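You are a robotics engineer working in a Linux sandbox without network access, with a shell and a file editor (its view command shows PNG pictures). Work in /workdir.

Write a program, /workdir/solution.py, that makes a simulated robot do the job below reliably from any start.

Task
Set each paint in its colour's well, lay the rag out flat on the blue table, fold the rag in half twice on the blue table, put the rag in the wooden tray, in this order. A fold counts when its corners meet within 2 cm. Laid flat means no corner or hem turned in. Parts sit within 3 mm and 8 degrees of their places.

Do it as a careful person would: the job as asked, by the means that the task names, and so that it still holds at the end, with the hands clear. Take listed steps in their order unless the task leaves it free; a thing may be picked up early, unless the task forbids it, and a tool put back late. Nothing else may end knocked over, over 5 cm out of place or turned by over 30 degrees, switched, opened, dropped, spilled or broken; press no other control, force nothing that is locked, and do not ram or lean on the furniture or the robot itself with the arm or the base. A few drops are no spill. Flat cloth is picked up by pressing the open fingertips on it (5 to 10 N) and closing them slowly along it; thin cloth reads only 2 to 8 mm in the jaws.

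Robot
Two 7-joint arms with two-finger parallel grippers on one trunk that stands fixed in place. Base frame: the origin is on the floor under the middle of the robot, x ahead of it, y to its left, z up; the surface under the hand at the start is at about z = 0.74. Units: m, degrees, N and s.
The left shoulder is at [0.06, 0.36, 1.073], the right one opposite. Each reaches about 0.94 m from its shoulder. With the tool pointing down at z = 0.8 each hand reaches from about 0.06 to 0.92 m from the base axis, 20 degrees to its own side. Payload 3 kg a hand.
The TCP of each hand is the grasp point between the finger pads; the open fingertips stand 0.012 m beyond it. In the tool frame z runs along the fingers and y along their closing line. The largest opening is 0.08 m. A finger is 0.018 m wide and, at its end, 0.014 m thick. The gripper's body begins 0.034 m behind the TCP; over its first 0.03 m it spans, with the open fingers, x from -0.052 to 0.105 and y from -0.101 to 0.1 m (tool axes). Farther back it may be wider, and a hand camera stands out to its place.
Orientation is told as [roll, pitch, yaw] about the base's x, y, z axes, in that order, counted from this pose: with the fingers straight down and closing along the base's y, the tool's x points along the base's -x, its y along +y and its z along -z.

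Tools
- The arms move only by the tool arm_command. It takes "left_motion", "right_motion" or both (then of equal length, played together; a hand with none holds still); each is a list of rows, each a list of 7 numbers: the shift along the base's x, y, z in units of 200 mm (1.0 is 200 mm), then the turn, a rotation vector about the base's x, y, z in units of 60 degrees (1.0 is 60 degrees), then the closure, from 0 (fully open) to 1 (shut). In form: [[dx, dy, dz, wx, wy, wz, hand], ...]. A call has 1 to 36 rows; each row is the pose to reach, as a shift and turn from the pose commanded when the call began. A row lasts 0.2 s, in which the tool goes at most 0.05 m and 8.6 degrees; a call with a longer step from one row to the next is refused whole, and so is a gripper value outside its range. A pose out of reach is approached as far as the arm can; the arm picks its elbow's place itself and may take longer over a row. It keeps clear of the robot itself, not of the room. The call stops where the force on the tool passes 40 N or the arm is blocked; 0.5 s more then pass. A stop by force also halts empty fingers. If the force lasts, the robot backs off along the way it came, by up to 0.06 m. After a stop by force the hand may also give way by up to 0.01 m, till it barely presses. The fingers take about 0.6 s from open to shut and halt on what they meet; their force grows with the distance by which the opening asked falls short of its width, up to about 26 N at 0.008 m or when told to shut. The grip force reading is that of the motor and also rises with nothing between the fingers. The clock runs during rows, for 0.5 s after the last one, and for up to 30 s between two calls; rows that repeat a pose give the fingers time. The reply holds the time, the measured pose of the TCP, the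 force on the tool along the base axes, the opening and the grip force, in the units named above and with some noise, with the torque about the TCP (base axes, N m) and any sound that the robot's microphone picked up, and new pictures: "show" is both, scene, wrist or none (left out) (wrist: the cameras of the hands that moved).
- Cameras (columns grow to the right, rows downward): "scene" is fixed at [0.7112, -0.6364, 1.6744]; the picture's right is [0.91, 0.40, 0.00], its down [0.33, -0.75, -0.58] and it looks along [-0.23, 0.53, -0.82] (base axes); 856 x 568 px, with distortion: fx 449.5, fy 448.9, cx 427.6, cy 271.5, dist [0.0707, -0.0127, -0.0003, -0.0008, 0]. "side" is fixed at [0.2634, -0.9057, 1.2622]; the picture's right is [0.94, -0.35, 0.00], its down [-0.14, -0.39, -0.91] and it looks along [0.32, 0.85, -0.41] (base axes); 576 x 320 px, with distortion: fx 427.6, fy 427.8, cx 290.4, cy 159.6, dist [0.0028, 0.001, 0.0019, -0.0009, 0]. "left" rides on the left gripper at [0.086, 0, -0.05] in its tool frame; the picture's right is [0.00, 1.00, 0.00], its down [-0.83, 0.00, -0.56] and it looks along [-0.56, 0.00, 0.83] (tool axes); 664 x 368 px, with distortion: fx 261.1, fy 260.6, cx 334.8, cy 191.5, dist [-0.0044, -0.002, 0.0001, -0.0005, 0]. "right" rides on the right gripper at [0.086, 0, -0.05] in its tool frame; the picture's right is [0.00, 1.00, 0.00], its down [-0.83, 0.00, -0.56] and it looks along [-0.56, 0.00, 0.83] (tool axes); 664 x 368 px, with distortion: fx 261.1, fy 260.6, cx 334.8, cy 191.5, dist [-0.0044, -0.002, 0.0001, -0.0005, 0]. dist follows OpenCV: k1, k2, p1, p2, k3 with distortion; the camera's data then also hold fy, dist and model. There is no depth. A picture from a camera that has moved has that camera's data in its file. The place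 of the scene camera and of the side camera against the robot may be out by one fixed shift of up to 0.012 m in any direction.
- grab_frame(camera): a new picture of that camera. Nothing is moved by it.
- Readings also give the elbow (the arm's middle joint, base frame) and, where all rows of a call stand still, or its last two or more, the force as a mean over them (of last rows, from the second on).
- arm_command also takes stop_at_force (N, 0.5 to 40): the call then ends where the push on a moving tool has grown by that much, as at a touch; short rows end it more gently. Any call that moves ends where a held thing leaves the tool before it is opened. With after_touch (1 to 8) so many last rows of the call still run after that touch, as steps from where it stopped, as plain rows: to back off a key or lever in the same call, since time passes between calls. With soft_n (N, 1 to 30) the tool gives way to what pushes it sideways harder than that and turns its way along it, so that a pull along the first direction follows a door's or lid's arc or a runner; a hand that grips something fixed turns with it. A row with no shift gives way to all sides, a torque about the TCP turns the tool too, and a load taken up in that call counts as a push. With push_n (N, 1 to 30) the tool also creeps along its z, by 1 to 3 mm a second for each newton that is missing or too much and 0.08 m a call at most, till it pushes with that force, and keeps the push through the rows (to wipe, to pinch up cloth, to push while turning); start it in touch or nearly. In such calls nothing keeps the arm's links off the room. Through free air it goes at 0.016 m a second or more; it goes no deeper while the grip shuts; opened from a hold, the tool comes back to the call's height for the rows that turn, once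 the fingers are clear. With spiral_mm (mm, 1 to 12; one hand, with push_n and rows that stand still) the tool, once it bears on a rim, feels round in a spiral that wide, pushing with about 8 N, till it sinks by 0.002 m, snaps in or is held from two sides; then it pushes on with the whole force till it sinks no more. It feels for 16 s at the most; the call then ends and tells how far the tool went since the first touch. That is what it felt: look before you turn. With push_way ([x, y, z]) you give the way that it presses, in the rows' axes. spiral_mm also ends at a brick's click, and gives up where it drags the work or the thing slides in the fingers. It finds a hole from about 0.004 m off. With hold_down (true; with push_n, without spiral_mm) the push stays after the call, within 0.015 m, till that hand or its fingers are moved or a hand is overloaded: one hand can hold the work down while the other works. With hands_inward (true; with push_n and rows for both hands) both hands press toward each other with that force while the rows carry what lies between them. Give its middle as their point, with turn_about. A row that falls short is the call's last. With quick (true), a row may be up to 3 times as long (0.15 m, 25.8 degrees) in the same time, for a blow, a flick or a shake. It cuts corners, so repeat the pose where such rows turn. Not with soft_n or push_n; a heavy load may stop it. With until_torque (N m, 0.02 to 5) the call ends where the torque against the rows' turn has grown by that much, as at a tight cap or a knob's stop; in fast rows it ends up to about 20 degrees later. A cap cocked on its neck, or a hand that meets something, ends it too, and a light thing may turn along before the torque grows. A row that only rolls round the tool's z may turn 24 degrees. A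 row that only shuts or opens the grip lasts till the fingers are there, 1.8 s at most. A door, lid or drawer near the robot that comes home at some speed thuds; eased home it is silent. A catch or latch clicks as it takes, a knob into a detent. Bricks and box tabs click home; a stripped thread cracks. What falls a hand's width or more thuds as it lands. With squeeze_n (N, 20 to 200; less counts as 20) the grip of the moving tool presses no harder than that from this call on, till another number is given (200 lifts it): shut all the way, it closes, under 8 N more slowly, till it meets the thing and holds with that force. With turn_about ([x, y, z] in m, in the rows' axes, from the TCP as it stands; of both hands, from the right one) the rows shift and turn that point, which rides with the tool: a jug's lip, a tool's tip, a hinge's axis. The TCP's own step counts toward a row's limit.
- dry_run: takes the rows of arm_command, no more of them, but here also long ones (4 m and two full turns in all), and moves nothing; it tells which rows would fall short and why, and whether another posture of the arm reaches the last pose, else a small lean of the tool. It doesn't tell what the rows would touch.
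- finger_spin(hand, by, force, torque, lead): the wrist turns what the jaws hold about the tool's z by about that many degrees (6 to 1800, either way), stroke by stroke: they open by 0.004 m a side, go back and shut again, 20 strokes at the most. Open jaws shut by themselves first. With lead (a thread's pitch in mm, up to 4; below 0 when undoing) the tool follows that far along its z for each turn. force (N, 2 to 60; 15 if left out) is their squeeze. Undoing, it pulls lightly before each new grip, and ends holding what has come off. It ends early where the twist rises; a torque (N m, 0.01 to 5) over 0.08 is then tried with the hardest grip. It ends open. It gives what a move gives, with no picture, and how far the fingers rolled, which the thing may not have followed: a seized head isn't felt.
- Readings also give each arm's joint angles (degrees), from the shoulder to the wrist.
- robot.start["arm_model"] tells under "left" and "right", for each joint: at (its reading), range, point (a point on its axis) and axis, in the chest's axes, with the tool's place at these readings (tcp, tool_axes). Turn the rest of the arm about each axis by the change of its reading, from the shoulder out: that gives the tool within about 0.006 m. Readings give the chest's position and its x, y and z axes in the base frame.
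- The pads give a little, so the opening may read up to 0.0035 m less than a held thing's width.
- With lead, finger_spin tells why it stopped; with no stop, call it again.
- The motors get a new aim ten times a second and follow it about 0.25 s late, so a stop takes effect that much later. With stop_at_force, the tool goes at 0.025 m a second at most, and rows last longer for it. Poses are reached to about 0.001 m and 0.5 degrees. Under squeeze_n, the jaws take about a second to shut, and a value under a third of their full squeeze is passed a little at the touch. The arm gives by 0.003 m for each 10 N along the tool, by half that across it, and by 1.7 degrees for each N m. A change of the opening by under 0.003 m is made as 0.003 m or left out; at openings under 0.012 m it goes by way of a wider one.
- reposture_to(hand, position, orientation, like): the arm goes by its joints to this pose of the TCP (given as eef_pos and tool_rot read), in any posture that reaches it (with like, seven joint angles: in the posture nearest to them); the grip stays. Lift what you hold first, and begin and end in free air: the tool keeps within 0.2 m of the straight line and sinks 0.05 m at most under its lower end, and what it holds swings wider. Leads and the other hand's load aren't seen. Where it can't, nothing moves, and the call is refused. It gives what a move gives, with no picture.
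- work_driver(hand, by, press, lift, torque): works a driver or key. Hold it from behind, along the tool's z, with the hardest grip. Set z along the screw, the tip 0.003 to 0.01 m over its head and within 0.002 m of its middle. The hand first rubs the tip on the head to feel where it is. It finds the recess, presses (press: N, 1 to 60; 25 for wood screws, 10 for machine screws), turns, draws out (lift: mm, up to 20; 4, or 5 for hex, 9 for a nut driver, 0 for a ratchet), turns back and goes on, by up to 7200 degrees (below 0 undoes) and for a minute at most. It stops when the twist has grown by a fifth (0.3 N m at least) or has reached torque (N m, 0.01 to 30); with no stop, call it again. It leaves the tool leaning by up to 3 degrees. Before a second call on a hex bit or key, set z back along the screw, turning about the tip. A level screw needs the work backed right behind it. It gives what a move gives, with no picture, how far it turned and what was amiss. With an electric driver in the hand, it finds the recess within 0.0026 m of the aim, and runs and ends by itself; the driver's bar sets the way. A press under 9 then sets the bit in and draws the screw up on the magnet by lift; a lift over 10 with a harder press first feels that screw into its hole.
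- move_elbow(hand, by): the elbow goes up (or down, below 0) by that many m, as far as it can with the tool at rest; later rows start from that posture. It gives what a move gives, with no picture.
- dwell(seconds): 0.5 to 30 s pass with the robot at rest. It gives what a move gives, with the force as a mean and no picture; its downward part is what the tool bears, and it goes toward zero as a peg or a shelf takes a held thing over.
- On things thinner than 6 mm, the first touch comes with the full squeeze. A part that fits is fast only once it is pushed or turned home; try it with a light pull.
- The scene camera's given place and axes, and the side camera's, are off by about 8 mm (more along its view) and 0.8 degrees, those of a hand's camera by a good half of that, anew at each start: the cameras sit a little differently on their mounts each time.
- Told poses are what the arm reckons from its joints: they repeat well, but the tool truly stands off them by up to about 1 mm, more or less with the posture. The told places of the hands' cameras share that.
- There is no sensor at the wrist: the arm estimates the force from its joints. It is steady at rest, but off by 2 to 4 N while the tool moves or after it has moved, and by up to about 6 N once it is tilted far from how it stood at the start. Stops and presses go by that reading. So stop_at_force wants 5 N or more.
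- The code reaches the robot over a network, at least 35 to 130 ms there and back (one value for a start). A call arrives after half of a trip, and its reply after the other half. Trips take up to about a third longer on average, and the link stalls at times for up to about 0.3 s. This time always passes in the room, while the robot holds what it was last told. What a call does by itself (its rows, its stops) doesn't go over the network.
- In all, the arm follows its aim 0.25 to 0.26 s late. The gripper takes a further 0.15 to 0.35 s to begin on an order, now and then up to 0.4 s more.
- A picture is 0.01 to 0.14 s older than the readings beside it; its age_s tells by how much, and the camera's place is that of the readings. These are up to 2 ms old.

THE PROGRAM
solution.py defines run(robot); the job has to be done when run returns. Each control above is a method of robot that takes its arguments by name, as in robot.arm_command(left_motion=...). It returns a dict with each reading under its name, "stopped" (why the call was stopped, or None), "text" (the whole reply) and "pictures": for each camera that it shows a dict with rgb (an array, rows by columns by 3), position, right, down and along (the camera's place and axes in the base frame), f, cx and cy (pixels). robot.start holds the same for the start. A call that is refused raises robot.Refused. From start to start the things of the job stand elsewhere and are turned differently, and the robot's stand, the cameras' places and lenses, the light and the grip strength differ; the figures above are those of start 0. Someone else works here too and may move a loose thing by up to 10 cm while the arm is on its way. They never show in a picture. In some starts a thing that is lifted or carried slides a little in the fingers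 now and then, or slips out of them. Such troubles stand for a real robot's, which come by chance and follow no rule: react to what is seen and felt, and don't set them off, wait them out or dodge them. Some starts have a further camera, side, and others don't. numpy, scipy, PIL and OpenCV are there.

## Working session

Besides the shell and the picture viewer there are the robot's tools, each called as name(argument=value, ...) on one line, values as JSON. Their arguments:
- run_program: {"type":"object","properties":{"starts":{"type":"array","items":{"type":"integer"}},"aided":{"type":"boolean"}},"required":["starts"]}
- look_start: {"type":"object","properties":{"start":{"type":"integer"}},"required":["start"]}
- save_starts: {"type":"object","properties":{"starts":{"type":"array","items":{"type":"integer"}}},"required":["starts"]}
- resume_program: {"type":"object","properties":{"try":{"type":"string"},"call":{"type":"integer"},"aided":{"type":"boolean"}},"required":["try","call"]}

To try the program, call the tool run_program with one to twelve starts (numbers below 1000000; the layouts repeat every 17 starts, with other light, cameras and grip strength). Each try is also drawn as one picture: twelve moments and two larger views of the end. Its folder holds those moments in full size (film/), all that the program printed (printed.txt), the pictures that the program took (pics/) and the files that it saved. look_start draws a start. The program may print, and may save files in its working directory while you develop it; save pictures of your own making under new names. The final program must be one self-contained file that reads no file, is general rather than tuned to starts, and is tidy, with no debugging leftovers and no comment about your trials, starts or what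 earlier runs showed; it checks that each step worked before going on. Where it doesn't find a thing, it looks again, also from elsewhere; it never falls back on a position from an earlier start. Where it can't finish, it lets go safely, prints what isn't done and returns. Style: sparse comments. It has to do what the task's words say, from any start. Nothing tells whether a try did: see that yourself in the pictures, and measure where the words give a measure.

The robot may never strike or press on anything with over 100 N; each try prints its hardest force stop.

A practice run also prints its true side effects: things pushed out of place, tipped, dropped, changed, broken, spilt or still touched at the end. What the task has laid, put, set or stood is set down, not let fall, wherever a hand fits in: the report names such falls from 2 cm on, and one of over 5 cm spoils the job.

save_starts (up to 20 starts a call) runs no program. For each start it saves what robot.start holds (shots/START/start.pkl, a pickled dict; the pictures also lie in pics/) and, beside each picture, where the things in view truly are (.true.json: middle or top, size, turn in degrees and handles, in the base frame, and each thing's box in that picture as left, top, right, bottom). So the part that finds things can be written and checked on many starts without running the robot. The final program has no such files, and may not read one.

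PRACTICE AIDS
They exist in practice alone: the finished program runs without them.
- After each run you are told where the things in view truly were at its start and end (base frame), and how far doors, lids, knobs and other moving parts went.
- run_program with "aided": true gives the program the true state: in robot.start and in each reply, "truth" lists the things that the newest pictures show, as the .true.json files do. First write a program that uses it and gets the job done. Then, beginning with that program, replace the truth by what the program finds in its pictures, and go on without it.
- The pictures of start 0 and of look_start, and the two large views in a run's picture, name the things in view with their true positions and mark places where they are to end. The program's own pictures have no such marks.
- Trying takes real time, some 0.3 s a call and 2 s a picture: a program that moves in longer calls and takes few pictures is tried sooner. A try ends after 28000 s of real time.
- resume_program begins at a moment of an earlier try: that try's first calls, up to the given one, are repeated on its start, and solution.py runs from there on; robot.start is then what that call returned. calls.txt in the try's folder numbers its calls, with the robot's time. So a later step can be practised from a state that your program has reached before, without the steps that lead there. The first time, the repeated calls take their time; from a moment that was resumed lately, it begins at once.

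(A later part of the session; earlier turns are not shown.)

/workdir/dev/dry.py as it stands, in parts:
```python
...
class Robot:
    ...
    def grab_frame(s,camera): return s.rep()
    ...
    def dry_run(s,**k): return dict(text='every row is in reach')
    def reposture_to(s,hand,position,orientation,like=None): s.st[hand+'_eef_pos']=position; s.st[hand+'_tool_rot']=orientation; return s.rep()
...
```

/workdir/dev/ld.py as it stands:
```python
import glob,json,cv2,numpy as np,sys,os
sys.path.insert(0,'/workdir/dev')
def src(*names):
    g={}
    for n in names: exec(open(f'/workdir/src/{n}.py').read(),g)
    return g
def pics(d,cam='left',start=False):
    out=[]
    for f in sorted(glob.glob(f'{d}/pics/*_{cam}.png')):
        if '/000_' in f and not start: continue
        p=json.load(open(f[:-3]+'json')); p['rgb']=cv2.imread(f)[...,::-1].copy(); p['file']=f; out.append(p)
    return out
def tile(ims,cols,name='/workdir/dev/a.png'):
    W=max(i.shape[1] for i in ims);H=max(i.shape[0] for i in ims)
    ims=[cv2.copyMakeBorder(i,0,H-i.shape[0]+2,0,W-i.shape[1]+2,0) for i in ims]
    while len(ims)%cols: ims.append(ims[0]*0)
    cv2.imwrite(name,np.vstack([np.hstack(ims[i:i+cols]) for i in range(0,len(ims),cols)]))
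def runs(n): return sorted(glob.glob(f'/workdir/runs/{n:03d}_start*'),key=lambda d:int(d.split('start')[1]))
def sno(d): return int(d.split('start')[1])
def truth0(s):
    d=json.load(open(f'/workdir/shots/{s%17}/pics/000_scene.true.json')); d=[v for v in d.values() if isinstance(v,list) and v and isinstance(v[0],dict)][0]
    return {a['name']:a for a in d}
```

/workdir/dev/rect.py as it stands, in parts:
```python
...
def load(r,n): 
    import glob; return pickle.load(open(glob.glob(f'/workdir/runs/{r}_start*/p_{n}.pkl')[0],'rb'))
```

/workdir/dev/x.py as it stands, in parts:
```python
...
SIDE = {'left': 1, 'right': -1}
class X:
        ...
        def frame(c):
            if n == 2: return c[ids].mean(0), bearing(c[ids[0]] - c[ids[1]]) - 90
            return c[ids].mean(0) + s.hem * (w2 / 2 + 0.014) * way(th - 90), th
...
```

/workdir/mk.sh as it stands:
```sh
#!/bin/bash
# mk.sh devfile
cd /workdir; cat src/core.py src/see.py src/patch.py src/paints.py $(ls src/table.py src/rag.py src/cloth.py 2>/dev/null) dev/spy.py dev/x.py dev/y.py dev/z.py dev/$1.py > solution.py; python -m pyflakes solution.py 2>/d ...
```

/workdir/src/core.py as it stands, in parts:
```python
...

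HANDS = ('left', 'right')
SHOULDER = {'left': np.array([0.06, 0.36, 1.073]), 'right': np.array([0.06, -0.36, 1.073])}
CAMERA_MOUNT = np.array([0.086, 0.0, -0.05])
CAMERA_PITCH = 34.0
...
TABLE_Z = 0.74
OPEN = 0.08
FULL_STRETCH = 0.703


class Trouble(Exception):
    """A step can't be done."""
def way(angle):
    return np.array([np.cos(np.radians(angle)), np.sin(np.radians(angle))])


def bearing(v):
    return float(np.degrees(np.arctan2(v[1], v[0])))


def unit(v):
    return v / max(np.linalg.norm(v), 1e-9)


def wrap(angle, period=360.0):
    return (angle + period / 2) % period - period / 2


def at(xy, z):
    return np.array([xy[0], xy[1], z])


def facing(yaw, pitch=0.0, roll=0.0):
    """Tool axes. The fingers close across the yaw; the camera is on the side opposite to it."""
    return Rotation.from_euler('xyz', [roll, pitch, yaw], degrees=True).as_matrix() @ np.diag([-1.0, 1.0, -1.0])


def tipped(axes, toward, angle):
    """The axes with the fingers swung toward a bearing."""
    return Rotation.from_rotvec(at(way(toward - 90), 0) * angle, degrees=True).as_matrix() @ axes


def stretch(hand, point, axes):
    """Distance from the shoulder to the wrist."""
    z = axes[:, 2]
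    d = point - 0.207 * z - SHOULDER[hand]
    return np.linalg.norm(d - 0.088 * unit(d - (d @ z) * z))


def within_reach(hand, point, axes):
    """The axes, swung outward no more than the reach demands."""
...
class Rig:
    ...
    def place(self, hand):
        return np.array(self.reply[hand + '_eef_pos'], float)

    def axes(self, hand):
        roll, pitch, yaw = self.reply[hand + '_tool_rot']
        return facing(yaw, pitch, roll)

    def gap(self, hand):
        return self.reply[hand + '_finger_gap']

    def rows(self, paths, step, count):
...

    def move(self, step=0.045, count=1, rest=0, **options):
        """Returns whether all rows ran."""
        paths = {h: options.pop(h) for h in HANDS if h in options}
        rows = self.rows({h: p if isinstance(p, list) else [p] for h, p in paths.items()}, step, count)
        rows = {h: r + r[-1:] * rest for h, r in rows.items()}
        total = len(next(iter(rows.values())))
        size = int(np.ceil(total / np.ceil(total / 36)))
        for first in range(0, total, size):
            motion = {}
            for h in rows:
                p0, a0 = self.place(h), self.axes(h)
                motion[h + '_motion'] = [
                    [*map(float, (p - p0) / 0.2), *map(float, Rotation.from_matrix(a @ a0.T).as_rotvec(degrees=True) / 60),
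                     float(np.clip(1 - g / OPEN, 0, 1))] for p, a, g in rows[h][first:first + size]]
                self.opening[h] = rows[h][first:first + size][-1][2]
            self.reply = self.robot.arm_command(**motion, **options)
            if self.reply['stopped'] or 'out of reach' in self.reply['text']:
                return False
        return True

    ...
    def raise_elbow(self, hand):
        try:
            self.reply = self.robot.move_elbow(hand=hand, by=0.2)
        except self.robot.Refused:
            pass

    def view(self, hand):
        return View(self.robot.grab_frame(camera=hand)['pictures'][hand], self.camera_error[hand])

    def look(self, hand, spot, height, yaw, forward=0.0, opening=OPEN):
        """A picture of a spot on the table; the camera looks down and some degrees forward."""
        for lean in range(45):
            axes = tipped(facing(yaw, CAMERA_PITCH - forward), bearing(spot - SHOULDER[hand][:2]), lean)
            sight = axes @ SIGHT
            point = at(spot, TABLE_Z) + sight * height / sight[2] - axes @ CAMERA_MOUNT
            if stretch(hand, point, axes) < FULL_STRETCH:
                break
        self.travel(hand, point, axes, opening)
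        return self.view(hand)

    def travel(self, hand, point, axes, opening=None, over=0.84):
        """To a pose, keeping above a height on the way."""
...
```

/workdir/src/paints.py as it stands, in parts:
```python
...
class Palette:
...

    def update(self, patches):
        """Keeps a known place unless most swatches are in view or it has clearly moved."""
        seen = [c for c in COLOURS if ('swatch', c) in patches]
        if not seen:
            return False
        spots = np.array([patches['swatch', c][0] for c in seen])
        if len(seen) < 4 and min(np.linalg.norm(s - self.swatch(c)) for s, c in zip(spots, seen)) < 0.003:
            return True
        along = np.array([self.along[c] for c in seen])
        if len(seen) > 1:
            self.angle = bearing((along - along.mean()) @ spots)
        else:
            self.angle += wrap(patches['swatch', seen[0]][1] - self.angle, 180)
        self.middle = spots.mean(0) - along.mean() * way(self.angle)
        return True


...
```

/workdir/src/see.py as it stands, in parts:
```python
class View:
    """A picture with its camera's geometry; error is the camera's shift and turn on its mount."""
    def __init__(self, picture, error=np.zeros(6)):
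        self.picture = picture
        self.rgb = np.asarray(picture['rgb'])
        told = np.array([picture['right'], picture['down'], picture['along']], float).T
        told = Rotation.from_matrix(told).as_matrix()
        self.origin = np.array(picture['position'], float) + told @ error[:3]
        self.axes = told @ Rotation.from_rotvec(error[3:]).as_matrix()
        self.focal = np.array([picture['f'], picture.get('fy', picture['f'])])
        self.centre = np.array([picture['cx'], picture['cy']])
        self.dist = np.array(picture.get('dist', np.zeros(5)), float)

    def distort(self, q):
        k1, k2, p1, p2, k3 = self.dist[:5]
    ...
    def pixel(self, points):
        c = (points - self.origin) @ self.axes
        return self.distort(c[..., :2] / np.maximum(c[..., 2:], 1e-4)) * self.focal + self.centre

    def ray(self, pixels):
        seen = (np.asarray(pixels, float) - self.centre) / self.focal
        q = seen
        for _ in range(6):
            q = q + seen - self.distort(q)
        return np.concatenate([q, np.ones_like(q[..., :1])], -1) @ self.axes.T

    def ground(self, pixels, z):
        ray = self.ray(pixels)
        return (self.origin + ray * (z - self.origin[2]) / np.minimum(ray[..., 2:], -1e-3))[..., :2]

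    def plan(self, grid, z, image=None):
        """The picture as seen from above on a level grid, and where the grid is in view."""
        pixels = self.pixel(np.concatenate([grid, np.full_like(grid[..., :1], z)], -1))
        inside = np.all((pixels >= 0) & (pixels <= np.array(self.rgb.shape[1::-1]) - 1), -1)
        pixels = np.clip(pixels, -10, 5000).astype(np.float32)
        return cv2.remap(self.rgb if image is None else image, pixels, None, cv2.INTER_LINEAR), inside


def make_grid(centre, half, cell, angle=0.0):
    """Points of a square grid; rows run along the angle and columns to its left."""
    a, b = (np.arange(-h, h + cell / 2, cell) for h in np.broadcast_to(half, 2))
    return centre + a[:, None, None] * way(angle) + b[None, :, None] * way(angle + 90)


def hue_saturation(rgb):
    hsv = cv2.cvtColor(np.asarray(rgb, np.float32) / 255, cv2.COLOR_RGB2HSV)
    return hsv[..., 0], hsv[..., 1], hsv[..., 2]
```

```bash
cd /workdir
python - <<'E'
import re
p='/workdir/src/core.py'; s=open(p).read()
s=s.replace("HANDS = ('left', 'right')\n","HANDS = ('left', 'right')\nSIDE = {'left': 1, 'right': -1}\n")
s=s.replace("OPEN = 0.08\n","OPEN = 0.08\nFINGERTIP = 0.012\n")
s=s.replace('''        return View(self.robot.grab_frame(camera=hand)['pictures'][hand], self.camera_error[hand])
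''','''        view = View(self.robot.grab_frame(camera=hand)['pictures'][hand], self.camera_error[hand])
        for side in (1, -1):
            finger = [(x, side * (self.gap(hand) / 2 + y), z) for x, y, z in FINGER_HULL]
            view.hide(self.place(hand) + finger @ self.axes(hand).T)
        return view
''')
s=s.replace("FULL_STRETCH = 0.703\n","FINGER_HULL = [(x, y, z) for x in (-0.012, 0.012) for y, z in ((-0.002, 0.014), (0.018, 0.014), (0.034, -0.05), (-0.002, -0.05))]\nFULL_STRETCH = 0.703\n")
s+='''
    def stand_aside(self, hand):
        point = np.array([0.45, 0.42 * SIDE[hand], 1.0])
        if np.linalg.norm(self.place(hand) - point) > 0.02:
            self.travel(hand, point, facing(-60 * SIDE[hand]))
'''
open(p,'w').write(s)
p='/workdir/src/see.py'; s=open(p).read()
s=s.replace('''np.zeros(5)), float)
''','''np.zeros(5)), float)
        self.clear = np.ones(self.rgb.shape[:2], np.uint8)
''')
s=s.replace('''    def ray(self''','''    def hide(self, points):
        cv2.fillConvexPoly(self.clear, cv2.convexHull(np.round(self.pixel(points)).astype(np.int32)), 0)

    def ray(self''')
open(p,'w').write(s)
E
cat > src/table.py <<'E'


RAG_SIZE = 0.32
RAG_Z = 0.742
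TRAY_SIZE = 0.24
RIM_Z = 0.77
CELL = 0.001


def disc(size):
    return cv2.getStructuringElement(cv2.MORPH_ELLIPSE, (size, size))


def opened(mask, size):
    return cv2.morphologyEx(mask.astype(np.uint8), cv2.MORPH_OPEN, disc(size)) > 0


def grown(mask, size):
    return cv2.dilate(mask.astype(np.uint8), disc(size)) > 0


def main_part(mask, marks=None):
    """The connected part of a mask that holds the most marks."""
    labels = cv2.connectedComponents(mask.astype(np.uint8), connectivity=4)[1]
    votes = np.bincount(labels[mask if marks is None else mask & marks], minlength=1)
    return mask & (labels == votes.argmax()) & (votes.max() > 150)


class Outline:
    """The border of a region on the table."""

    def __init__(self, points):
        self.points = points
        moments = cv2.moments(points.astype(np.float32) * 1000)
        self.area = moments['m00'] * 1e-6
        self.middle = np.array([moments['m10'], moments['m01']]) / moments['m00'] / 1000

    def corner(self, toward):
        reach = self.points @ way(toward)
        return self.points[reach > reach.max() - 0.0007].mean(0) + 0.001 * way(toward)

    def corners(self, angle=0.0):
        """Near left, near right, far right and far left, looking along a bearing."""
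        return np.array([self.corner(angle + turn) for turn in (135, -135, -45, 45)])

    def heading(self, near):
        """The bearing of the sides, the one nearest to a given one."""
        return near + wrap(cv2.minAreaRect(self.points.astype(np.float32))[2] - near, 90)

    def size(self, angle):
        return np.ptp(self.points @ np.c_[way(angle), way(angle + 90)], axis=0)


class Plan:
    """A picture as seen from above, with its colours taken against the blue of the table."""

    def __init__(self, view, z):
        hue, saturation, _ = hue_saturation(view.rgb)
        bluish = view.rgb[(np.abs(hue - 212) < 22) & (saturation > 0.08) & (view.clear > 0)]
        self.grid = make_grid(view.ground(view.centre, z), (0.4, 0.55), CELL)
        rgb, inside = view.plan(self.grid, z, view.rgb.astype(np.float32))
        self.seen = inside & (view.plan(self.grid, z, view.clear * 255)[0] > 250)
        red, green, self.blue = np.moveaxis(rgb / (np.median(bluish, 0) if len(bluish) else 255), -1, 0)
        coolness, greenness = self.blue / (red + 1e-3), green / (red + 1e-3)
        warm = (coolness < 0.8) | (rgb[..., 0] > 248)
        self.table = main_part(opened(self.seen & ~warm & (coolness > 0.88) & (self.blue > 0.3), 5))
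        top = np.zeros(self.seen.shape, np.uint8)
        if self.table.any():
            cv2.fillConvexPoly(top, cv2.convexHull(cv2.findNonZero(self.table.astype(np.uint8))), 1)
        things = self.seen & warm & (top > 0) & (red > 0.5)
        self.wood = opened(things & (coolness < 0.52) & (greenness > 0.56), 9)
        self.stripes = things & (coolness < 0.4) & (greenness < 0.5) & (red > 0.8)
        self.pale = things & (red > 0.75)

    def outline(self, mask):
        """None unless the region is wholly in view."""
        if not mask.any() or (grown(mask, 7) & ~self.seen).any():
            return None
        border = max(cv2.findContours(mask.astype(np.uint8), cv2.RETR_EXTERNAL, cv2.CHAIN_APPROX_NONE)[0], key=len)
        return Outline(self.grid[border[:, 0, 1], border[:, 0, 0]])

    def rag(self, others=()):
        """Where the striped cloth lies, apart from wood and from the outlines of other things."""
        cloth = (self.pale & ~grown(self.wood, 3)).astype(np.uint8)
        for points in others:
            cv2.fillConvexPoly(cloth, np.round((points - self.grid[0, 0]) / CELL).astype(np.int32)[:, ::-1].copy(), 0)
        return main_part(opened(cloth, 3), self.stripes)

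    def tray(self):
        """The tray's middle and the bearing of a side."""
        points = self.grid[main_part(grown(self.wood, 15)) & self.wood]
        if len(points) < 4000:
            return None
        middle, size, angle = cv2.minAreaRect(points.astype(np.float32))
        return (np.array(middle), angle) if np.abs(np.array(size) - TRAY_SIZE).max() < 0.016 else None

    def table_limit(self, axis):
        """The least x or y of the table top, if that edge is in view."""
        table, seen, blue = (np.moveaxis(a, axis, 0) for a in (self.table, self.seen, self.blue))
        lines = np.flatnonzero(table.any(0))
        first = table[:, lines].argmax(0)
        good = (first > 12) & (first < len(table) - 12) & seen[first - 12, lines]
        if good.sum() < 100:
            return None
        row = int(np.percentile(first[good], 30))
        lines = lines[good & (np.abs(first - row) < 6)]
        rise = np.maximum(np.diff(np.median(blue[row - 8:row + 9, lines], 1)), 0) ** 2
        return self.grid[0, 0, axis] + CELL * (row - 7.5 + (rise @ np.arange(16) / rise.sum() if rise.any() else 7.5))
E
cat > dev/vt.py <<'E'
from ld import *
import time
globals().update(src('core','see','patch','table'))
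def mkview(p,gap=0.08,err=np.zeros(6)):
    v=View(p,err); u=View(p); cam=np.array([[0,1,0],[-.829,0,-.559],[-.559,0,.829]]).T; A=u.axes@cam.T; P=u.origin-A@CAMERA_MOUNT
    for side in (1,-1): v.hide(P+[(x,side*(gap/2+y),z) for x,y,z in FINGER_HULL]@A.T)
    return v
def show(v,P,z,rag=None,sc=.45,crop=None):
    im=v.plan(P.grid,z)[0][...,::-1].copy(); im[~P.seen]//=3
    for m,c in ((P.table,(255,200,0)),(P.wood,(0,255,255)),(rag,(0,255,0))):
        if m is not None: cv2.drawContours(im,cv2.findContours(m.astype(np.uint8),cv2.RETR_EXTERNAL,cv2.CHAIN_APPROX_NONE)[0],-1,c,1 if sc>.6 else 2)
    if crop is not None:
        i,j=np.round((crop[0]-P.grid[0,0])/CELL).astype(int); h=crop[1]; im=im[max(i-h,0):i+h,max(j-h,0):j+h]
    return cv2.resize(im[::-1,::-1],None,fx=sc,fy=sc,interpolation=cv2.INTER_AREA)
if __name__=='__main__':
    ims=[]
    for d in runs(32):
        p=pics(d)[1]; v=mkview(p); t=truth0(sno(d)); t0=time.time(); P=Plan(v,TABLE_Z); r=P.rag(); dt=time.time()-t0; T=Plan(v,RIM_Z).tray(); tb=t['blue table']['top']
        e,n=P.table_limit(0),P.table_limit(1)
        print(sno(d),round(p['f']),'%.2fs'%dt,'edge',e and round((e-tb[0]+.35)*1e3,1),'end',n and round((n-tb[1]+.7)*1e3,1),'tray',T and (np.round((T[0]-t['wooden tray']['centre'][:2])*1e3),round(wrap(T[1]-t['wooden tray']['yaw'],90),1)))
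        ims.append(show(v,P,TABLE_Z,r,.36))
    tile(ims,4)
E
cd dev && python vt.py
```

```text
0 261 0.38s edge 0.4 end -2.0 tray (array([-1., -2.]), -0.1)
1 261 0.28s edge 8.4 end -4.7 tray (array([ 7., -3.]), -0.1)
2 261 0.25s edge -8.1 end None tray None
3 261 0.24s edge 1.8 end -24.3 tray (array([ 8., -5.]), -0.5)
4 261 0.25s edge 2.3 end -2.1 tray (array([-1., -5.]), 0.3)
6 261 0.28s edge None end 33.2 tray (array([-1.,  8.]), 0.1)
7 261 0.26s edge -5.4 end None tray (array([-7.,  2.]), 0.1)
9 261 0.26s edge -2.8 end None tray (array([-3., -4.]), 0.5)
11 261 0.28s edge -6.5 end None tray (array([-5.,  1.]), 1.0)
12 261 0.27s edge -2.1 end -13.5 tray (array([-5., -7.]), 0.8)
13 261 0.28s edge -4.8 end None tray (array([-6.,  3.]), 0.1)
15 261 0.21s edge -0.2 end None tray (array([3., 1.]), -0.4)
```

View /workdir/dev/a.png

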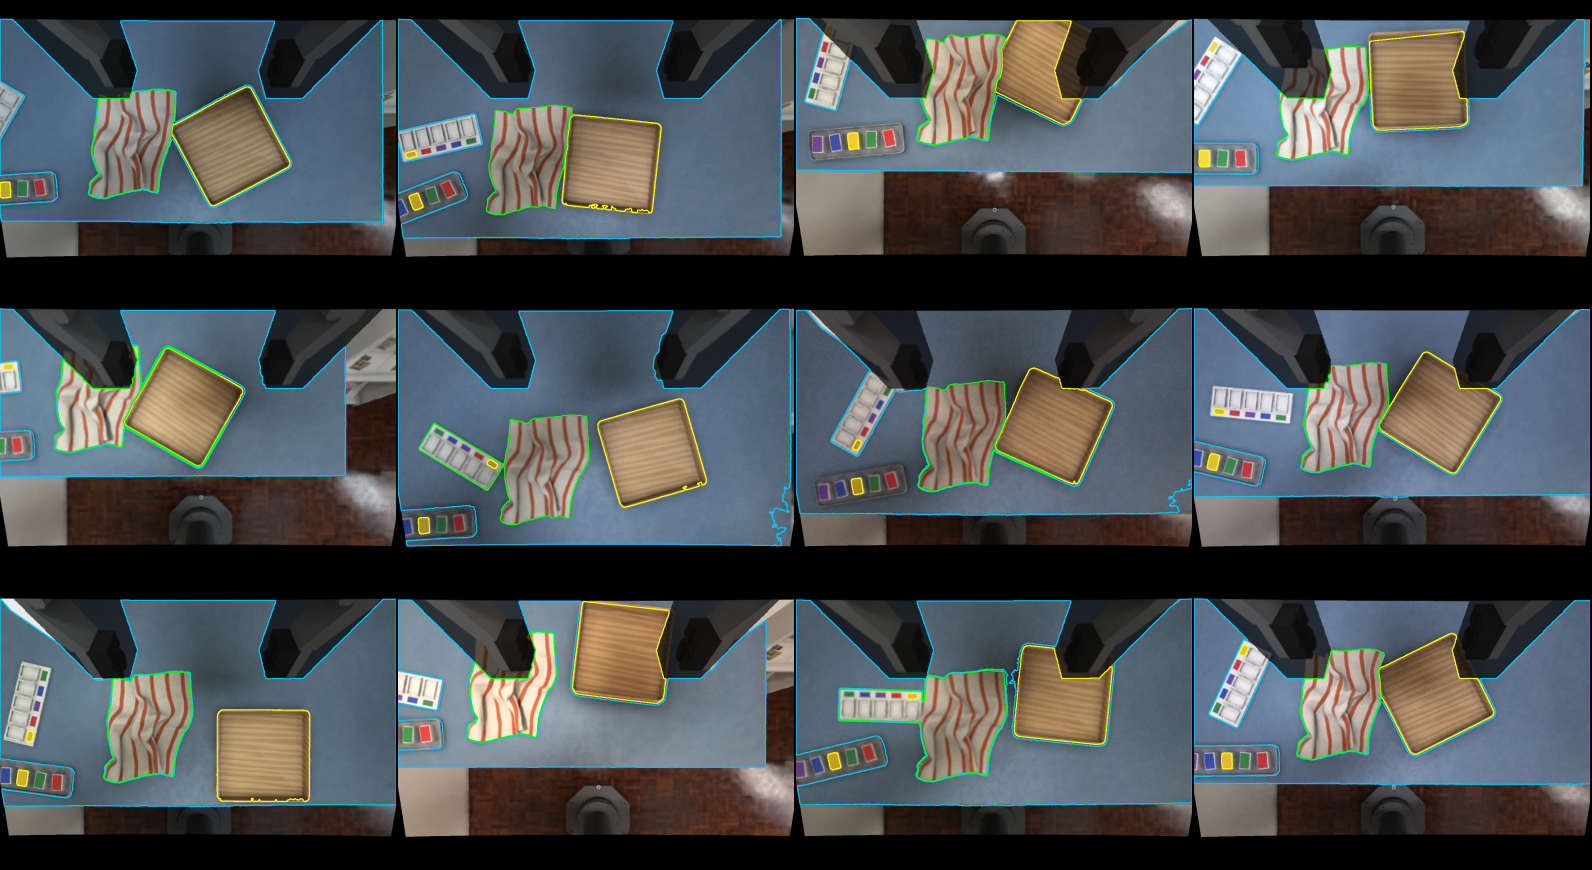

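```bash
cd /workdir && python - <<'E'
p='/workdir/src/table.py'; s=open(p).read()
s=s.replace("        return main_part(opened(cloth, 3), self.stripes)\n","        return (cloth > 0) & grown(main_part(opened(cloth, 9), self.stripes), 7)\n")
open(p,'w').write(s)
p='/workdir/src/paints.py'; s=open(p).read()
s=s.replace('''    def update(self, patches):''','''    def border(self):
        return self.middle + [(0.116, 0.073), (0.116, -0.019), (-0.116, -0.019), (-0.116, 0.073)] @ frame(self.angle)

    def update(self, patches):''')
open(p,'w').write(s)
p='/workdir/src/core.py'; s=open(p).read()
s=s.replace('''def bearing(v):''','''def frame(angle):
    return np.array([way(angle), way(angle + 90)])


def bearing(v):''')
open(p,'w').write(s)
p='/workdir/src/table.py'; s=open(p).read()
s=s.replace("self.points @ np.c_[way(angle), way(angle + 90)]","self.points @ frame(angle).T")
open(p,'w').write(s)
E
cat > src/cloth.py <<'E'


RIM_GRIP = (0.116, 0.766)
TRAY_SPOTS = np.array([[0.58, -0.1], [0.58, -0.4], [0.75, -0.2], [0.45, -0.2], [0.58, 0.1]])
RAG_SPOTS = np.array([[0.58, 0.1], [0.72, 0.15], [0.45, 0.1], [0.58, -0.15], [0.58, 0.35]])
HEM_OVERHANG = 0.023
CORNER_OVERHANG = 0.031
SCOOP_POSTURE = [45, 0, 0, 160, -125, 36, 70]
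# Swing of the fingers below the cloth and when shut, and the lower finger's depth below the table top.
SCOOPS = ((42, 45, 0.032), (34, 45, 0.030), (27, 42, 0.028), (24, 38, 0.026), (20, 32, 0.018), (18, 30, 0.017),
          (17, 28, 0.015))


def inward(hand, angle=0.0, pitch=0.0, swing=0.0):
    """Axes that close along a bearing, with the camera away from the other hand."""
    return tipped(facing(angle - 90 * SIDE[hand], pitch), angle, swing)


def by_tip(tip, axes, opening=None):
    return tip - FINGERTIP * axes[:, 2], axes, opening


def upright_reach(hand, spot):
    return stretch(hand, at(spot, 0.75), inward(hand)) < FULL_STRETCH - 0.004


class Tray:
    """The wooden tray, slid by its rim with the right hand; angle is the bearing of that rim."""

    def __init__(self, rig):
        self.rig = rig
        self.middle = TRAY_SPOTS[0]
        self.angle = -90.0
        self.find()
        self.home = self.middle, self.angle

    def find(self):
        self.rig.stand_aside('left')
        for spot in [self.middle, *TRAY_SPOTS]:
            for _ in range(2):
                view = self.rig.look('right', spot, 0.4, 0)
                found = Plan(view, RIM_Z).tray()
                if not found:
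                    break
                self.middle = found[0]
                self.angle += wrap(found[1] - self.angle, 90)
                if np.linalg.norm(self.middle - spot) < 0.08:
                    return view
                spot = self.middle
        raise Trouble("the wooden tray wasn't found")

    def hand_pose(self, middle, angle, rise=0.0):
        return at(middle + RIM_GRIP[0] * way(angle), RIM_GRIP[1] + rise), facing(angle + 90), None

    def slide(self, goal, angle):
        rig = self.rig
        for _ in range(5):
            self.find()
            if np.linalg.norm(self.middle - goal) < 0.02 and abs(self.angle - angle) < 8:
                return
            rig.travel('right', *self.hand_pose(self.middle, self.angle, 0.034)[:2], 0.04)
            if rig.move(right=self.hand_pose(self.middle, self.angle), stop_at_force=8):
                rig.grip(['right'], 0, rest=2, squeeze_n=60)
                if rig.gap('right') > 0.001:
                    rig.move(right=self.hand_pose(goal, angle, 0.001), step=0.025, rest=1)
                    self.middle, self.angle = goal, angle
            rig.grip(['right'], 0.035, rest=1)
            rig.shift(['right'], [0, 0, 0.08])
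        raise Trouble("the wooden tray couldn't be slid")


class Folder:
    """Lays the rag flat, folds it twice and puts it in the tray.

    Hems are slid over the table's near edge, where the fingers can take all layers by their faces.
    """

    def __init__(self, rig, palette):
        self.rig = rig
        self.palette = palette
        self.tray = Tray(rig)
        end = self.table_limit('right', 1, [(self.tray.middle[0], y) for y in (-0.42, -0.65, -0.2)], 0.4)
        rig.stand_aside('right')
        self.lane = max(min(np.clip(0, end + 0.48, end + 0.58), palette.border()[:, 1].min() - 0.2), end + 0.46)
        self.edge = self.table_limit('left', 0, [(x, self.lane) for x in (0.42, 0.28, 0.6)], 0.4)
        self.edge = self.table_limit('left', 0, [(self.edge + d, self.lane) for d in (0, 0.04)], 0.2)
        self.parking = np.array([max(self.edge + 0.21, 0.5), end + 0.14])
        self.rag = None

    def table_limit(self, hand, axis, spots, height):
        for spot in spots:
            limit = Plan(self.rig.look(hand, np.array(spot), height, 0), TABLE_Z).table_limit(axis)
            if limit is not None and abs(limit - spot[axis]) < 0.7 * height:
                return limit
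        raise Trouble("the table's edge wasn't found")

    def look(self, spot=None, height=0.46):
        """The outline of the part of the rag that lies on the table."""
        self.rig.stand_aside('right')
        for spot in [self.rag.middle if spot is None else spot, *RAG_SPOTS]:
            for _ in range(3):
                plan = Plan(self.rig.look('left', spot, height, 0), RAG_Z)
                mask = plan.rag([self.palette.border()])
                if not mask.any():
                    break
                self.rag = plan.outline(mask)
                if self.rag:
                    return self.rag
                spot, height = plan.grid[mask].mean(0) + [0.02, 0], min(height + 0.06, 0.56)
        raise Trouble("the rag wasn't found")

    def touch(self, hand, point, axes):
        """Lowers the fingertips until they feel the table."""
        for _ in range(3):
            self.rig.move(**{hand: (point - [0, 0, 0.008], axes, None)}, stop_at_force=6)
            if self.rig.place(hand)[2] < point[2] + 0.009:
                return
        raise Trouble('the fingertips met something above the table')

    def stand(self, left, right, opening, push, angle=0.0):
        """Sets the fingertips of both hands on the cloth."""
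        rig, poses = self.rig, {}
        for hand, spot in zip(HANDS, (left, right)):
            out = 0.006 * unit(spot - SHOULDER[hand][:2])
            poses[hand] = by_tip(at(spot, 0.741), within_reach(hand, at(spot + out, 0.745), inward(hand, angle)))[:2]
            if rig.place(hand)[2] < 0.84:
                rig.move(**{hand: (at(rig.place(hand), 0.86), None, None)})
        rig.move(**{h: (at(p[:2] + 0.03 * SIDE[h] * way(angle + 90), 0.86), a, opening) for h, (p, a) in poses.items()})
        for hand in HANDS:
            rig.raise_elbow(hand)
        rig.move(**{h: [(at(p, z), a, opening) for z in (0.81, 0.775)] for h, (p, a) in poses.items()}, rest=1)
        for hand in HANDS:
            self.touch(hand, *poses[hand])
        rig.shift(HANDS, [1e-5, 0, 0], rest=1, push_n=push)

    def drag(self, starts, ends):
        """Slides two spots of the cloth along the table under shut fingertips."""
        rig = self.rig
        self.stand(*starts, 0.0, 4)
        goals = {h: (rig.place(h) + at(b - a, 0), None, None) for h, a, b in zip(HANDS, starts, ends)}
        rig.move(**goals, step=0.015, count=4, rest=2, push_n=4)
        rig.shift(HANDS, [0, 0, 0.06], step=0.02)

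    def push(self, start, end, axes, opening, turn=0.0, hand='right'):
        """Slides and turns the cloth under the fingertips of one hand."""
        rig = self.rig
        rig.stand_aside(HANDS[hand == 'left'])
        point = by_tip(at(start, 0.741), axes)[0]
        rig.travel(hand, at(point, 0.785), axes, opening)
        self.touch(hand, point, axes)
        turned = Rotation.from_euler('z', turn, degrees=True).as_matrix() @ axes
        goal = rig.place(hand) + at(end - start, -0.0005)
        rig.move(**{hand: (goal, turned, None)}, step=0.012, rest=1, push_n=4, push_way=[0, 0, -1])
        rig.shift([hand], [0, 0, 0.06], step=0.02)

    def pull(self, start, end):
        """Draws one spot of the cloth along with the nearer hand."""
        def farther(hand):
            return max((p - SHOULDER[hand][:2] for p in (start, end)), key=np.linalg.norm)
        hand = min(HANDS, key=lambda h: np.linalg.norm(farther(h)))
        out = farther(hand)
        spot = SHOULDER[hand][:2] + out + 0.012 * unit(out)
        self.push(start, end, within_reach(hand, at(spot, 0.745), facing(bearing(out) - 60 * SIDE[hand])), 0.0, 0, hand)

    def draw_near(self):
        """Brings the rag onto the table and its far corners within reach of the upright hands."""
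        for _ in range(6):
            rag = self.look(self.rag.middle if self.rag else RAG_SPOTS[0])
            if rag.points[:, 0].min() < self.edge + 0.004:
                self.pull(rag.middle, rag.middle + [0.06, 0])
                continue
            for hand, toward, inset in (('right', -110, (-0.03, 0.02)), ('left', 180, (-0.07, -0.025))):
                corner = rag.corner(45 * SIDE[hand])
                grip = corner - [0.018, 0.012 * SIDE[hand]]
                far = next((d for d in np.arange(0, 0.25, 0.005) if upright_reach(hand, grip + d * way(toward))), 0.25)
                if far:
                    self.pull(corner + inset, corner + inset + (far + 0.015) * way(toward))
                    break
            else:
                return
        raise Trouble("the rag couldn't be brought within reach")

    def holds(self, hands):
        return all(self.rig.gap(hand) > 0.001 for hand in hands)

    def let_go(self):
        """Opens the hands and lifts them clear."""
        self.rig.grip(HANDS, 0.044, count=2, rest=1)
        self.rig.shift(HANDS, [0, 0, 0.07], step=0.02)

    def carry_hem(self, stations, **options):
        """Moves both hands through (middle, bearing, width, height)."""
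        return self.rig.move(**{h: [(at(middle + SIDE[h] * width / 2 * way(angle + 90), z), inward(h, angle), None)
                                    for middle, angle, width, z in stations] for h in HANDS}, **options)

    def shake_out(self):
        """Hangs the rag up by its far corners and lays it down from the near hem on."""
        rig = self.rig
        left, right = self.rag.corner(45), self.rag.corner(-45)
        angle = bearing(left - right) - 90
        left, right = left + [-0.018, -0.012] @ frame(angle), right + [-0.018, 0.012] @ frame(angle)
        self.stand(left, right, 0.044, 7, angle)
        rig.shift(HANDS, [1e-5, 0, 0], 0.013, count=6, push_n=7)
        rig.grip(HANDS, 0, rest=2, push_n=7, squeeze_n=26)
        if self.holds(HANDS):
            hem, width = np.array([np.clip(self.edge + 0.08, 0.4, 0.535), self.lane]), RAG_SIZE - 0.026
            start = np.r_[(left + right) / 2, angle, np.linalg.norm(left - right)]
            stations = []
            for share, back, z in ((0, 0.005, 0.79), (0.1, 0.05, 0.92), (0.4, 0.06, 1.052), (1, 0, 1.072)):
                now = start + share * (np.r_[hem - [0.03, 0], 0, width] - start)
                stations.append((now[:2] - back * way(now[2]), now[2], now[3], z))
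            self.carry_hem(stations, step=0.03, rest=3)
            self.carry_hem([(hem + [x, 0], 0, width, z) for x, z in (
                (-0.02, 1.052), (0.06, 0.952), (0.2, 0.83), (0.26, 0.78), (0.295, 0.759))], step=0.025, rest=1)
            self.rag.middle = hem + [RAG_SIZE / 2, 0]
        self.let_go()

    def drag_hem(self, x, inset):
        """Draws the near hem straight and square to a line."""
        near = self.rag.corners()[:2]
        half = min(np.linalg.norm(near[0] - near[1]) + 0.008, RAG_SIZE - 0.001) / 2
        insets = np.array([[inset, -0.018], [inset, 0.018]])
        y = self.rag.corners()[:, 1].mean()
        self.drag(near + insets, [[x, y + half], [x, y - half]] + insets)
        self.rag.middle = np.array([x + RAG_SIZE / 2, y])

    def smooth(self, corners, diagonal):
        """Draws two opposite corners apart."""
        ends = self.rag.corners()[corners]
        apart = np.outer([1, -1], unit(ends[0] - ends[1]))
        gain = np.clip(diagonal - np.linalg.norm(ends[0] - ends[1]), 0.004, 0.04)
        self.drag(ends - 0.02 * apart, ends + (gain / 2 - 0.02) * apart)

    def lies_flat(self, slack):
        """Whether the outline is a full square, with no corner or hem missing."""
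        corners = self.rag.corners()
        sides = np.roll(corners, -1, 0) - corners
        lengths = np.linalg.norm(sides, axis=1)
        inside = [(self.rag.points - c) @ way(bearing(side) + 90) for c, side in zip(corners, sides)]
        return (np.abs(lengths - RAG_SIZE).max() < slack and np.min(inside, 0).max() < slack
                and self.rag.area > RAG_SIZE * (RAG_SIZE - slack))

    def lay_flat(self):
        for _ in range(3):
            self.draw_near()
            self.shake_out()
            self.look()
            for _ in range(2):
                if not self.lies_flat(0.04):
                    break
                self.drag_hem(max(self.rag.corners()[:2, 0].mean() - 0.05, self.edge + 0.018), 0.03)
                for corners, diagonal in (([3, 1], 0.456), ([0, 2], 0.448)):
                    self.look()
                    self.smooth(corners, diagonal)
                self.look()
                if self.lies_flat(0.014):
                    return
        raise Trouble("the rag doesn't lie flat")

    def in_reach(self, poses):
        motion = {h + '_motion': self.rig.motion(h, [p[h] for p in poses]) for h in poses[0]}
        return 'short' not in self.rig.robot.dry_run(**motion)['text']

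    def follow(self, poses, **options):
        return self.rig.move(**{h: [p[h] for p in poses] for h in poses[0]}, **options)

    def scoop(self, ys, overhang, pitch=0.0):
        """Takes the overhanging cloth by its faces, each hand at its y; returns the swing of the fingers."""
        rig = self.rig

        def pose(x, z, opening, swing, apart=0.0):
            across = opening / 2 * np.array([np.cos(np.radians(swing)), 0, np.sin(np.radians(swing))])
            return {h: by_tip([self.edge + x, y + SIDE[h] * apart, TABLE_Z + z] + across, inward(h, 0, pitch, swing), opening)
                    for h, y in ys.items()}
        ready = pose(max(0.04, 0.385 - self.edge), 0.14, 0.066, 45, 0.05)
        self.follow([{h: (point, inward(h, 0, pitch), opening) for h, (point, _, opening) in ready.items()}])
        for hand, (point, axes, _) in ready.items():
            rig.reposture(hand, point, axes, SCOOP_POSTURE)
        for low, shut, depth in SCOOPS:
            under = min(-0.009, (depth - 0.008) * np.tan(np.radians(low)) - overhang - 0.001)
            path = [pose(-overhang - 0.012, 0.04, 0.078, low), pose(-overhang - 0.012, -depth, 0.078, low),
                    pose(under, -depth, 0.078, low), pose(under + 0.001, -0.005, 0.055, 0.7 * low + 0.3 * shut),
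                    pose(0.6 * under, 0.006, 0.035, 0.3 * low + 0.7 * shut),
                    pose(0.001, 0.009 + 0.0004 * (45 - shut), 0.02, shut)]
            if self.in_reach(path):
                break
        else:
            raise Trouble("the hands can't get under the table's edge")
        if self.follow(path[:1]) and self.follow(path[1:3], step=0.018, rest=1) and self.follow(path[3:], count=2, rest=1):
            rig.grip(ys, 0, rest=1, squeeze_n=26)
            if self.holds(ys):
                return shut
            self.follow(path[:2:-1], count=2)
        self.follow([path[1], path[0], ready], step=0.02)
        return None

    def turn_over(self, targets, pitch, swing):
        """Lays the held hem down so that each hand's grip comes to its target on the far hem."""
        rig, corner = self.rig, self.rag.corner(45)
        back = np.clip(corner[0] - max(0.69, self.edge + 0.205), 0, 0.12)

        def poses(spots, stations):
            return [{h: by_tip(at(spots[h] + [x, 0], TABLE_Z + z), inward(h, 0, pitch, lean)) for h in HANDS}
                    for x, z, lean in stations]
        at_edge = {h: np.array([self.edge, rig.place(h)[1] + FINGERTIP * rig.axes(h)[1, 2]]) for h in HANDS}
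        self.follow(poses(at_edge, ((0.01 - 0.4 * back, 0.05, 40), (0.06 - back, 0.105, 22))), step=0.02, rest=1)
        shift = np.array([-0.8 * back, 0])
        self.follow(poses({h: targets[h] + shift for h in HANDS}, (
            (-0.2, 0.115, 10), (-0.14, 0.12, 0), (-0.085, 0.088, -18), (-0.058, 0.06, -swing))), step=0.02, rest=1)
        plan = Plan(rig.view('left'), RAG_Z)
        near = plan.grid[opened(plan.pale, 5) & (np.abs(plan.grid - corner - shift).max(-1) < 0.03)]
        if len(near) > 200:
            shift = (Outline.extreme(near, 45) - corner) * [1, 0.5]
        self.follow(poses({h: targets[h] + shift for h in HANDS}, ((-0.035, 0.036, -swing),)), step=0.012, rest=1)
        rig.grip(HANDS, 0.04, count=2, rest=1)
        rig.shift(HANDS, [0.018, 0, 0.005], step=0.01)
        rig.shift(HANDS, [0, 0, 0.07], step=0.02)
        self.rag.middle = np.mean(list(targets.values()), 0) + shift - [RAG_SIZE / 4, 0]

    def first_fold(self):
        length = np.subtract(*self.rag.corners()[[[3, 2], [0, 1]], 0])
        self.drag_hem(self.edge - HEM_OVERHANG, 0.05)
        corners = self.look().corners()
        overhangs = self.edge - (corners[[3, 2], 0] - length)
        insets = {'left': -LEFT_INSET, 'right': 0.013}
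        if not self.scoop({h: corners[i, 1] + insets[h] for i, h in enumerate(HANDS)}, overhangs.mean()):
            return False
        self.turn_over({h: corners[3 - i] + [AIM1[0] - overhangs[i] + HEM_OVERHANG, insets[h] + AIM1[1]]
                        for i, h in enumerate(HANDS)}, 0, 30)
        width, length = self.look().size(self.rag.heading(0))
        return width < RAG_SIZE / 2 + 0.012 and abs(length - RAG_SIZE) < 0.022

    def second_fold(self):
        angle = self.rag.heading(90)
        middle = np.array([max(self.edge + 0.19, 0.5), self.lane])
        self.push(self.rag.middle, middle, facing(angle - 90), OPEN, -angle)
        angle = self.look(middle).heading(0)
        corners = self.rag.corners(angle)
        length = np.linalg.norm(corners[2] - corners[1])
        end = corners[:2].mean(0)
        self.push(end + 0.06 * way(angle), np.array([self.edge - HEM_OVERHANG + 0.06, end[1]]), facing(angle), OPEN, -angle)
        corners = self.look([self.edge + 0.14, end[1]]).corners()
        overhang = self.edge - (corners[2, 0] - length)
        insets = {'left': 0.135, 'right': 0.015}
        if not self.scoop({h: corners[1, 1] + insets[h] for h in HANDS}, overhang, -12):
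            return False
        self.turn_over({h: corners[2] + [AIM2[0] - overhang + HEM_OVERHANG, insets[h] + AIM2[1]] for h in HANDS}, -12, 24)
        return self.look(height=0.32).size(self.rag.heading(0)).max() < RAG_SIZE / 2 + 0.018

    def take_square(self):
        """Turns the loose corners to the table's edge and takes them there; returns the swing of the fingers."""
        angle = self.rag.heading(90) + 45
        middle = np.array([max(self.edge + 0.15, 0.45), self.lane - 0.05])
        self.push(self.rag.middle, middle, facing(angle), 0.07, -angle)
        angle = self.look(middle, 0.32).heading(45) - 45
        corner = self.rag.corner(angle + 180)
        self.push(corner + 0.072 * way(angle), np.array([self.edge - CORNER_OVERHANG + 0.072, middle[1]]), facing(angle), 0.06, -angle)
        self.look([self.edge + 0.08, middle[1]], 0.32)
        at_edge = self.rag.points[self.rag.points[:, 0] < self.edge + 0.004, 1]
        self.rig.stand_aside('left')
        return self.scoop({'right': (at_edge.min() + at_edge.max()) / 2}, CORNER_OVERHANG - 0.004)

    def lay_in_tray(self, swing):
        """Hangs the folded rag from its corner and lays it along the tray's diagonal."""
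        rig, length = self.rig, 0.2
        angle, grip = 135 + self.tray.angle, rig.place('right')
        rig.move(right=[(grip + [0.005, 0, 0.05], inward('right', 0, 0, swing), None),
                        (grip + [0.04, 0, 0.75 * length], inward('right', 0, 0, swing / 2), None),
                        (grip + [max(0.08, 0.45 - grip[0]), 0, length + 0.06], inward('right'), None)], step=0.02, rest=1)

        def poses(*stations):
            return [(at(self.tray.middle + x * way(angle), z), inward('right', angle, 0, lean), None) for x, z, lean in stations]
        rig.move(right=poses((0.11, 1.005, 0)), step=0.025, rest=2)
        rig.raise_elbow('right')
        rig.move(right=poses((0.11, 0.957, 5), (0.04, 0.921, 20), (-0.03, 0.855, 27), (-0.08, 0.792, 27)), step=0.015, rest=1)
        rig.grip(['right'], 0.04, count=2, rest=1)
        rig.shift(['right'], at(-0.018 * way(angle), 0.006), step=0.01)
        rig.shift(['right'], [0, 0, 0.08], step=0.02)

    def in_tray(self):
        plan = Plan(self.tray.find(), 0.748)
        rag = plan.outline(plan.rag())
        return bool(rag and np.abs((rag.points - self.tray.middle) @ frame(self.tray.angle).T).max() < TRAY_SIZE / 2 - 0.003
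                    and rag.size(rag.heading(0)).max() < RAG_SIZE / 2 + 0.022)


LEFT_INSET, AIM1, AIM2 = 0.035, (-0.001, 0.003), (0.002, 0.0)
E
python - <<'E'
p='/workdir/src/core.py'; s=open(p).read()
old=s[s.index("            motion = {}\n"):s.index("            self.reply = self.robot.arm_command")]
s=s.replace(old,'''            motion = {h + '_motion': self.motion(h, r[first:first + size]) for h, r in rows.items()}
            self.opening.update({h: r[first:first + size][-1][2] for h, r in rows.items()})
''')
s=s.replace('''    def move(self''','''    def motion(self, hand, poses):
        here, axes = self.place(hand), self.axes(hand)
        return [np.r_[(p - here) / 0.2, Rotation.from_matrix(a @ axes.T).as_rotvec(degrees=True) / 60,
                      np.clip(1 - opening / OPEN, 0, 1)].tolist() for p, a, opening in poses]

    def move(self''')
s=s.replace('''    def view(self''','''    def reposture(self, hand, point, axes, like):
        turn = Rotation.from_matrix(axes @ facing(0)).as_euler('xyz', degrees=True)
        self.reply = self.robot.reposture_to(hand=hand, position=point.tolist(), orientation=turn.tolist(), like=like)

    def view(self''')
s=s.replace("        for lean in range(45):\n","        spot = np.asarray(spot)\n        for lean in range(45):\n")
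open(p,'w').write(s)
p='/workdir/src/table.py'; s=open(p).read()
s=s.replace('''class Outline:''','''def extreme(points, toward):
    """The tip of a corner; blur has taken a little off it."""
    reach = points @ way(toward)
    return points[reach > reach.max() - 0.0007].mean(0) + 0.001 * way(toward)


class Outline:''')
s=s.replace('''        reach = self.points @ way(toward)
        return self.points[reach > reach.max() - 0.0007].mean(0) + 0.001 * way(toward)
''','''        return extreme(self.points, toward)
''')
open(p,'w').write(s)
p='/workdir/src/cloth.py'; s=open(p).read()
s=s.replace("Outline.extreme","extreme"); open(p,'w').write(s)
E
cat > dev/vt2.py <<'E'
from vt import *
# outline vs truth on the stage pictures of an old run
def tr(d,n):
    fs=sorted(int(f.split('_')[-1][:-5]) for f in glob.glob(d+'/truth_*.json')); return [t for t in json.load(open(f'{d}/truth_{min(fs,key=lambda k:abs(k-n))}.json')) if t['name']=='rag'][0]
ims=[]
for d in runs(54):
    if sno(d) not in (0,9,14,5): continue
    for p in pics(d):
        if p['position'][2]<0.98: continue
        v=mkview(p); P=Plan(v,RAG_Z); m=P.rag()
        if not m.any(): continue
        ims.append(show(v,P,RAG_Z,m,.62,(P.grid[m].mean(0),200)))
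tile(ims,5)
E
cd dev && python vt2.py
```

```text
(no output)
```

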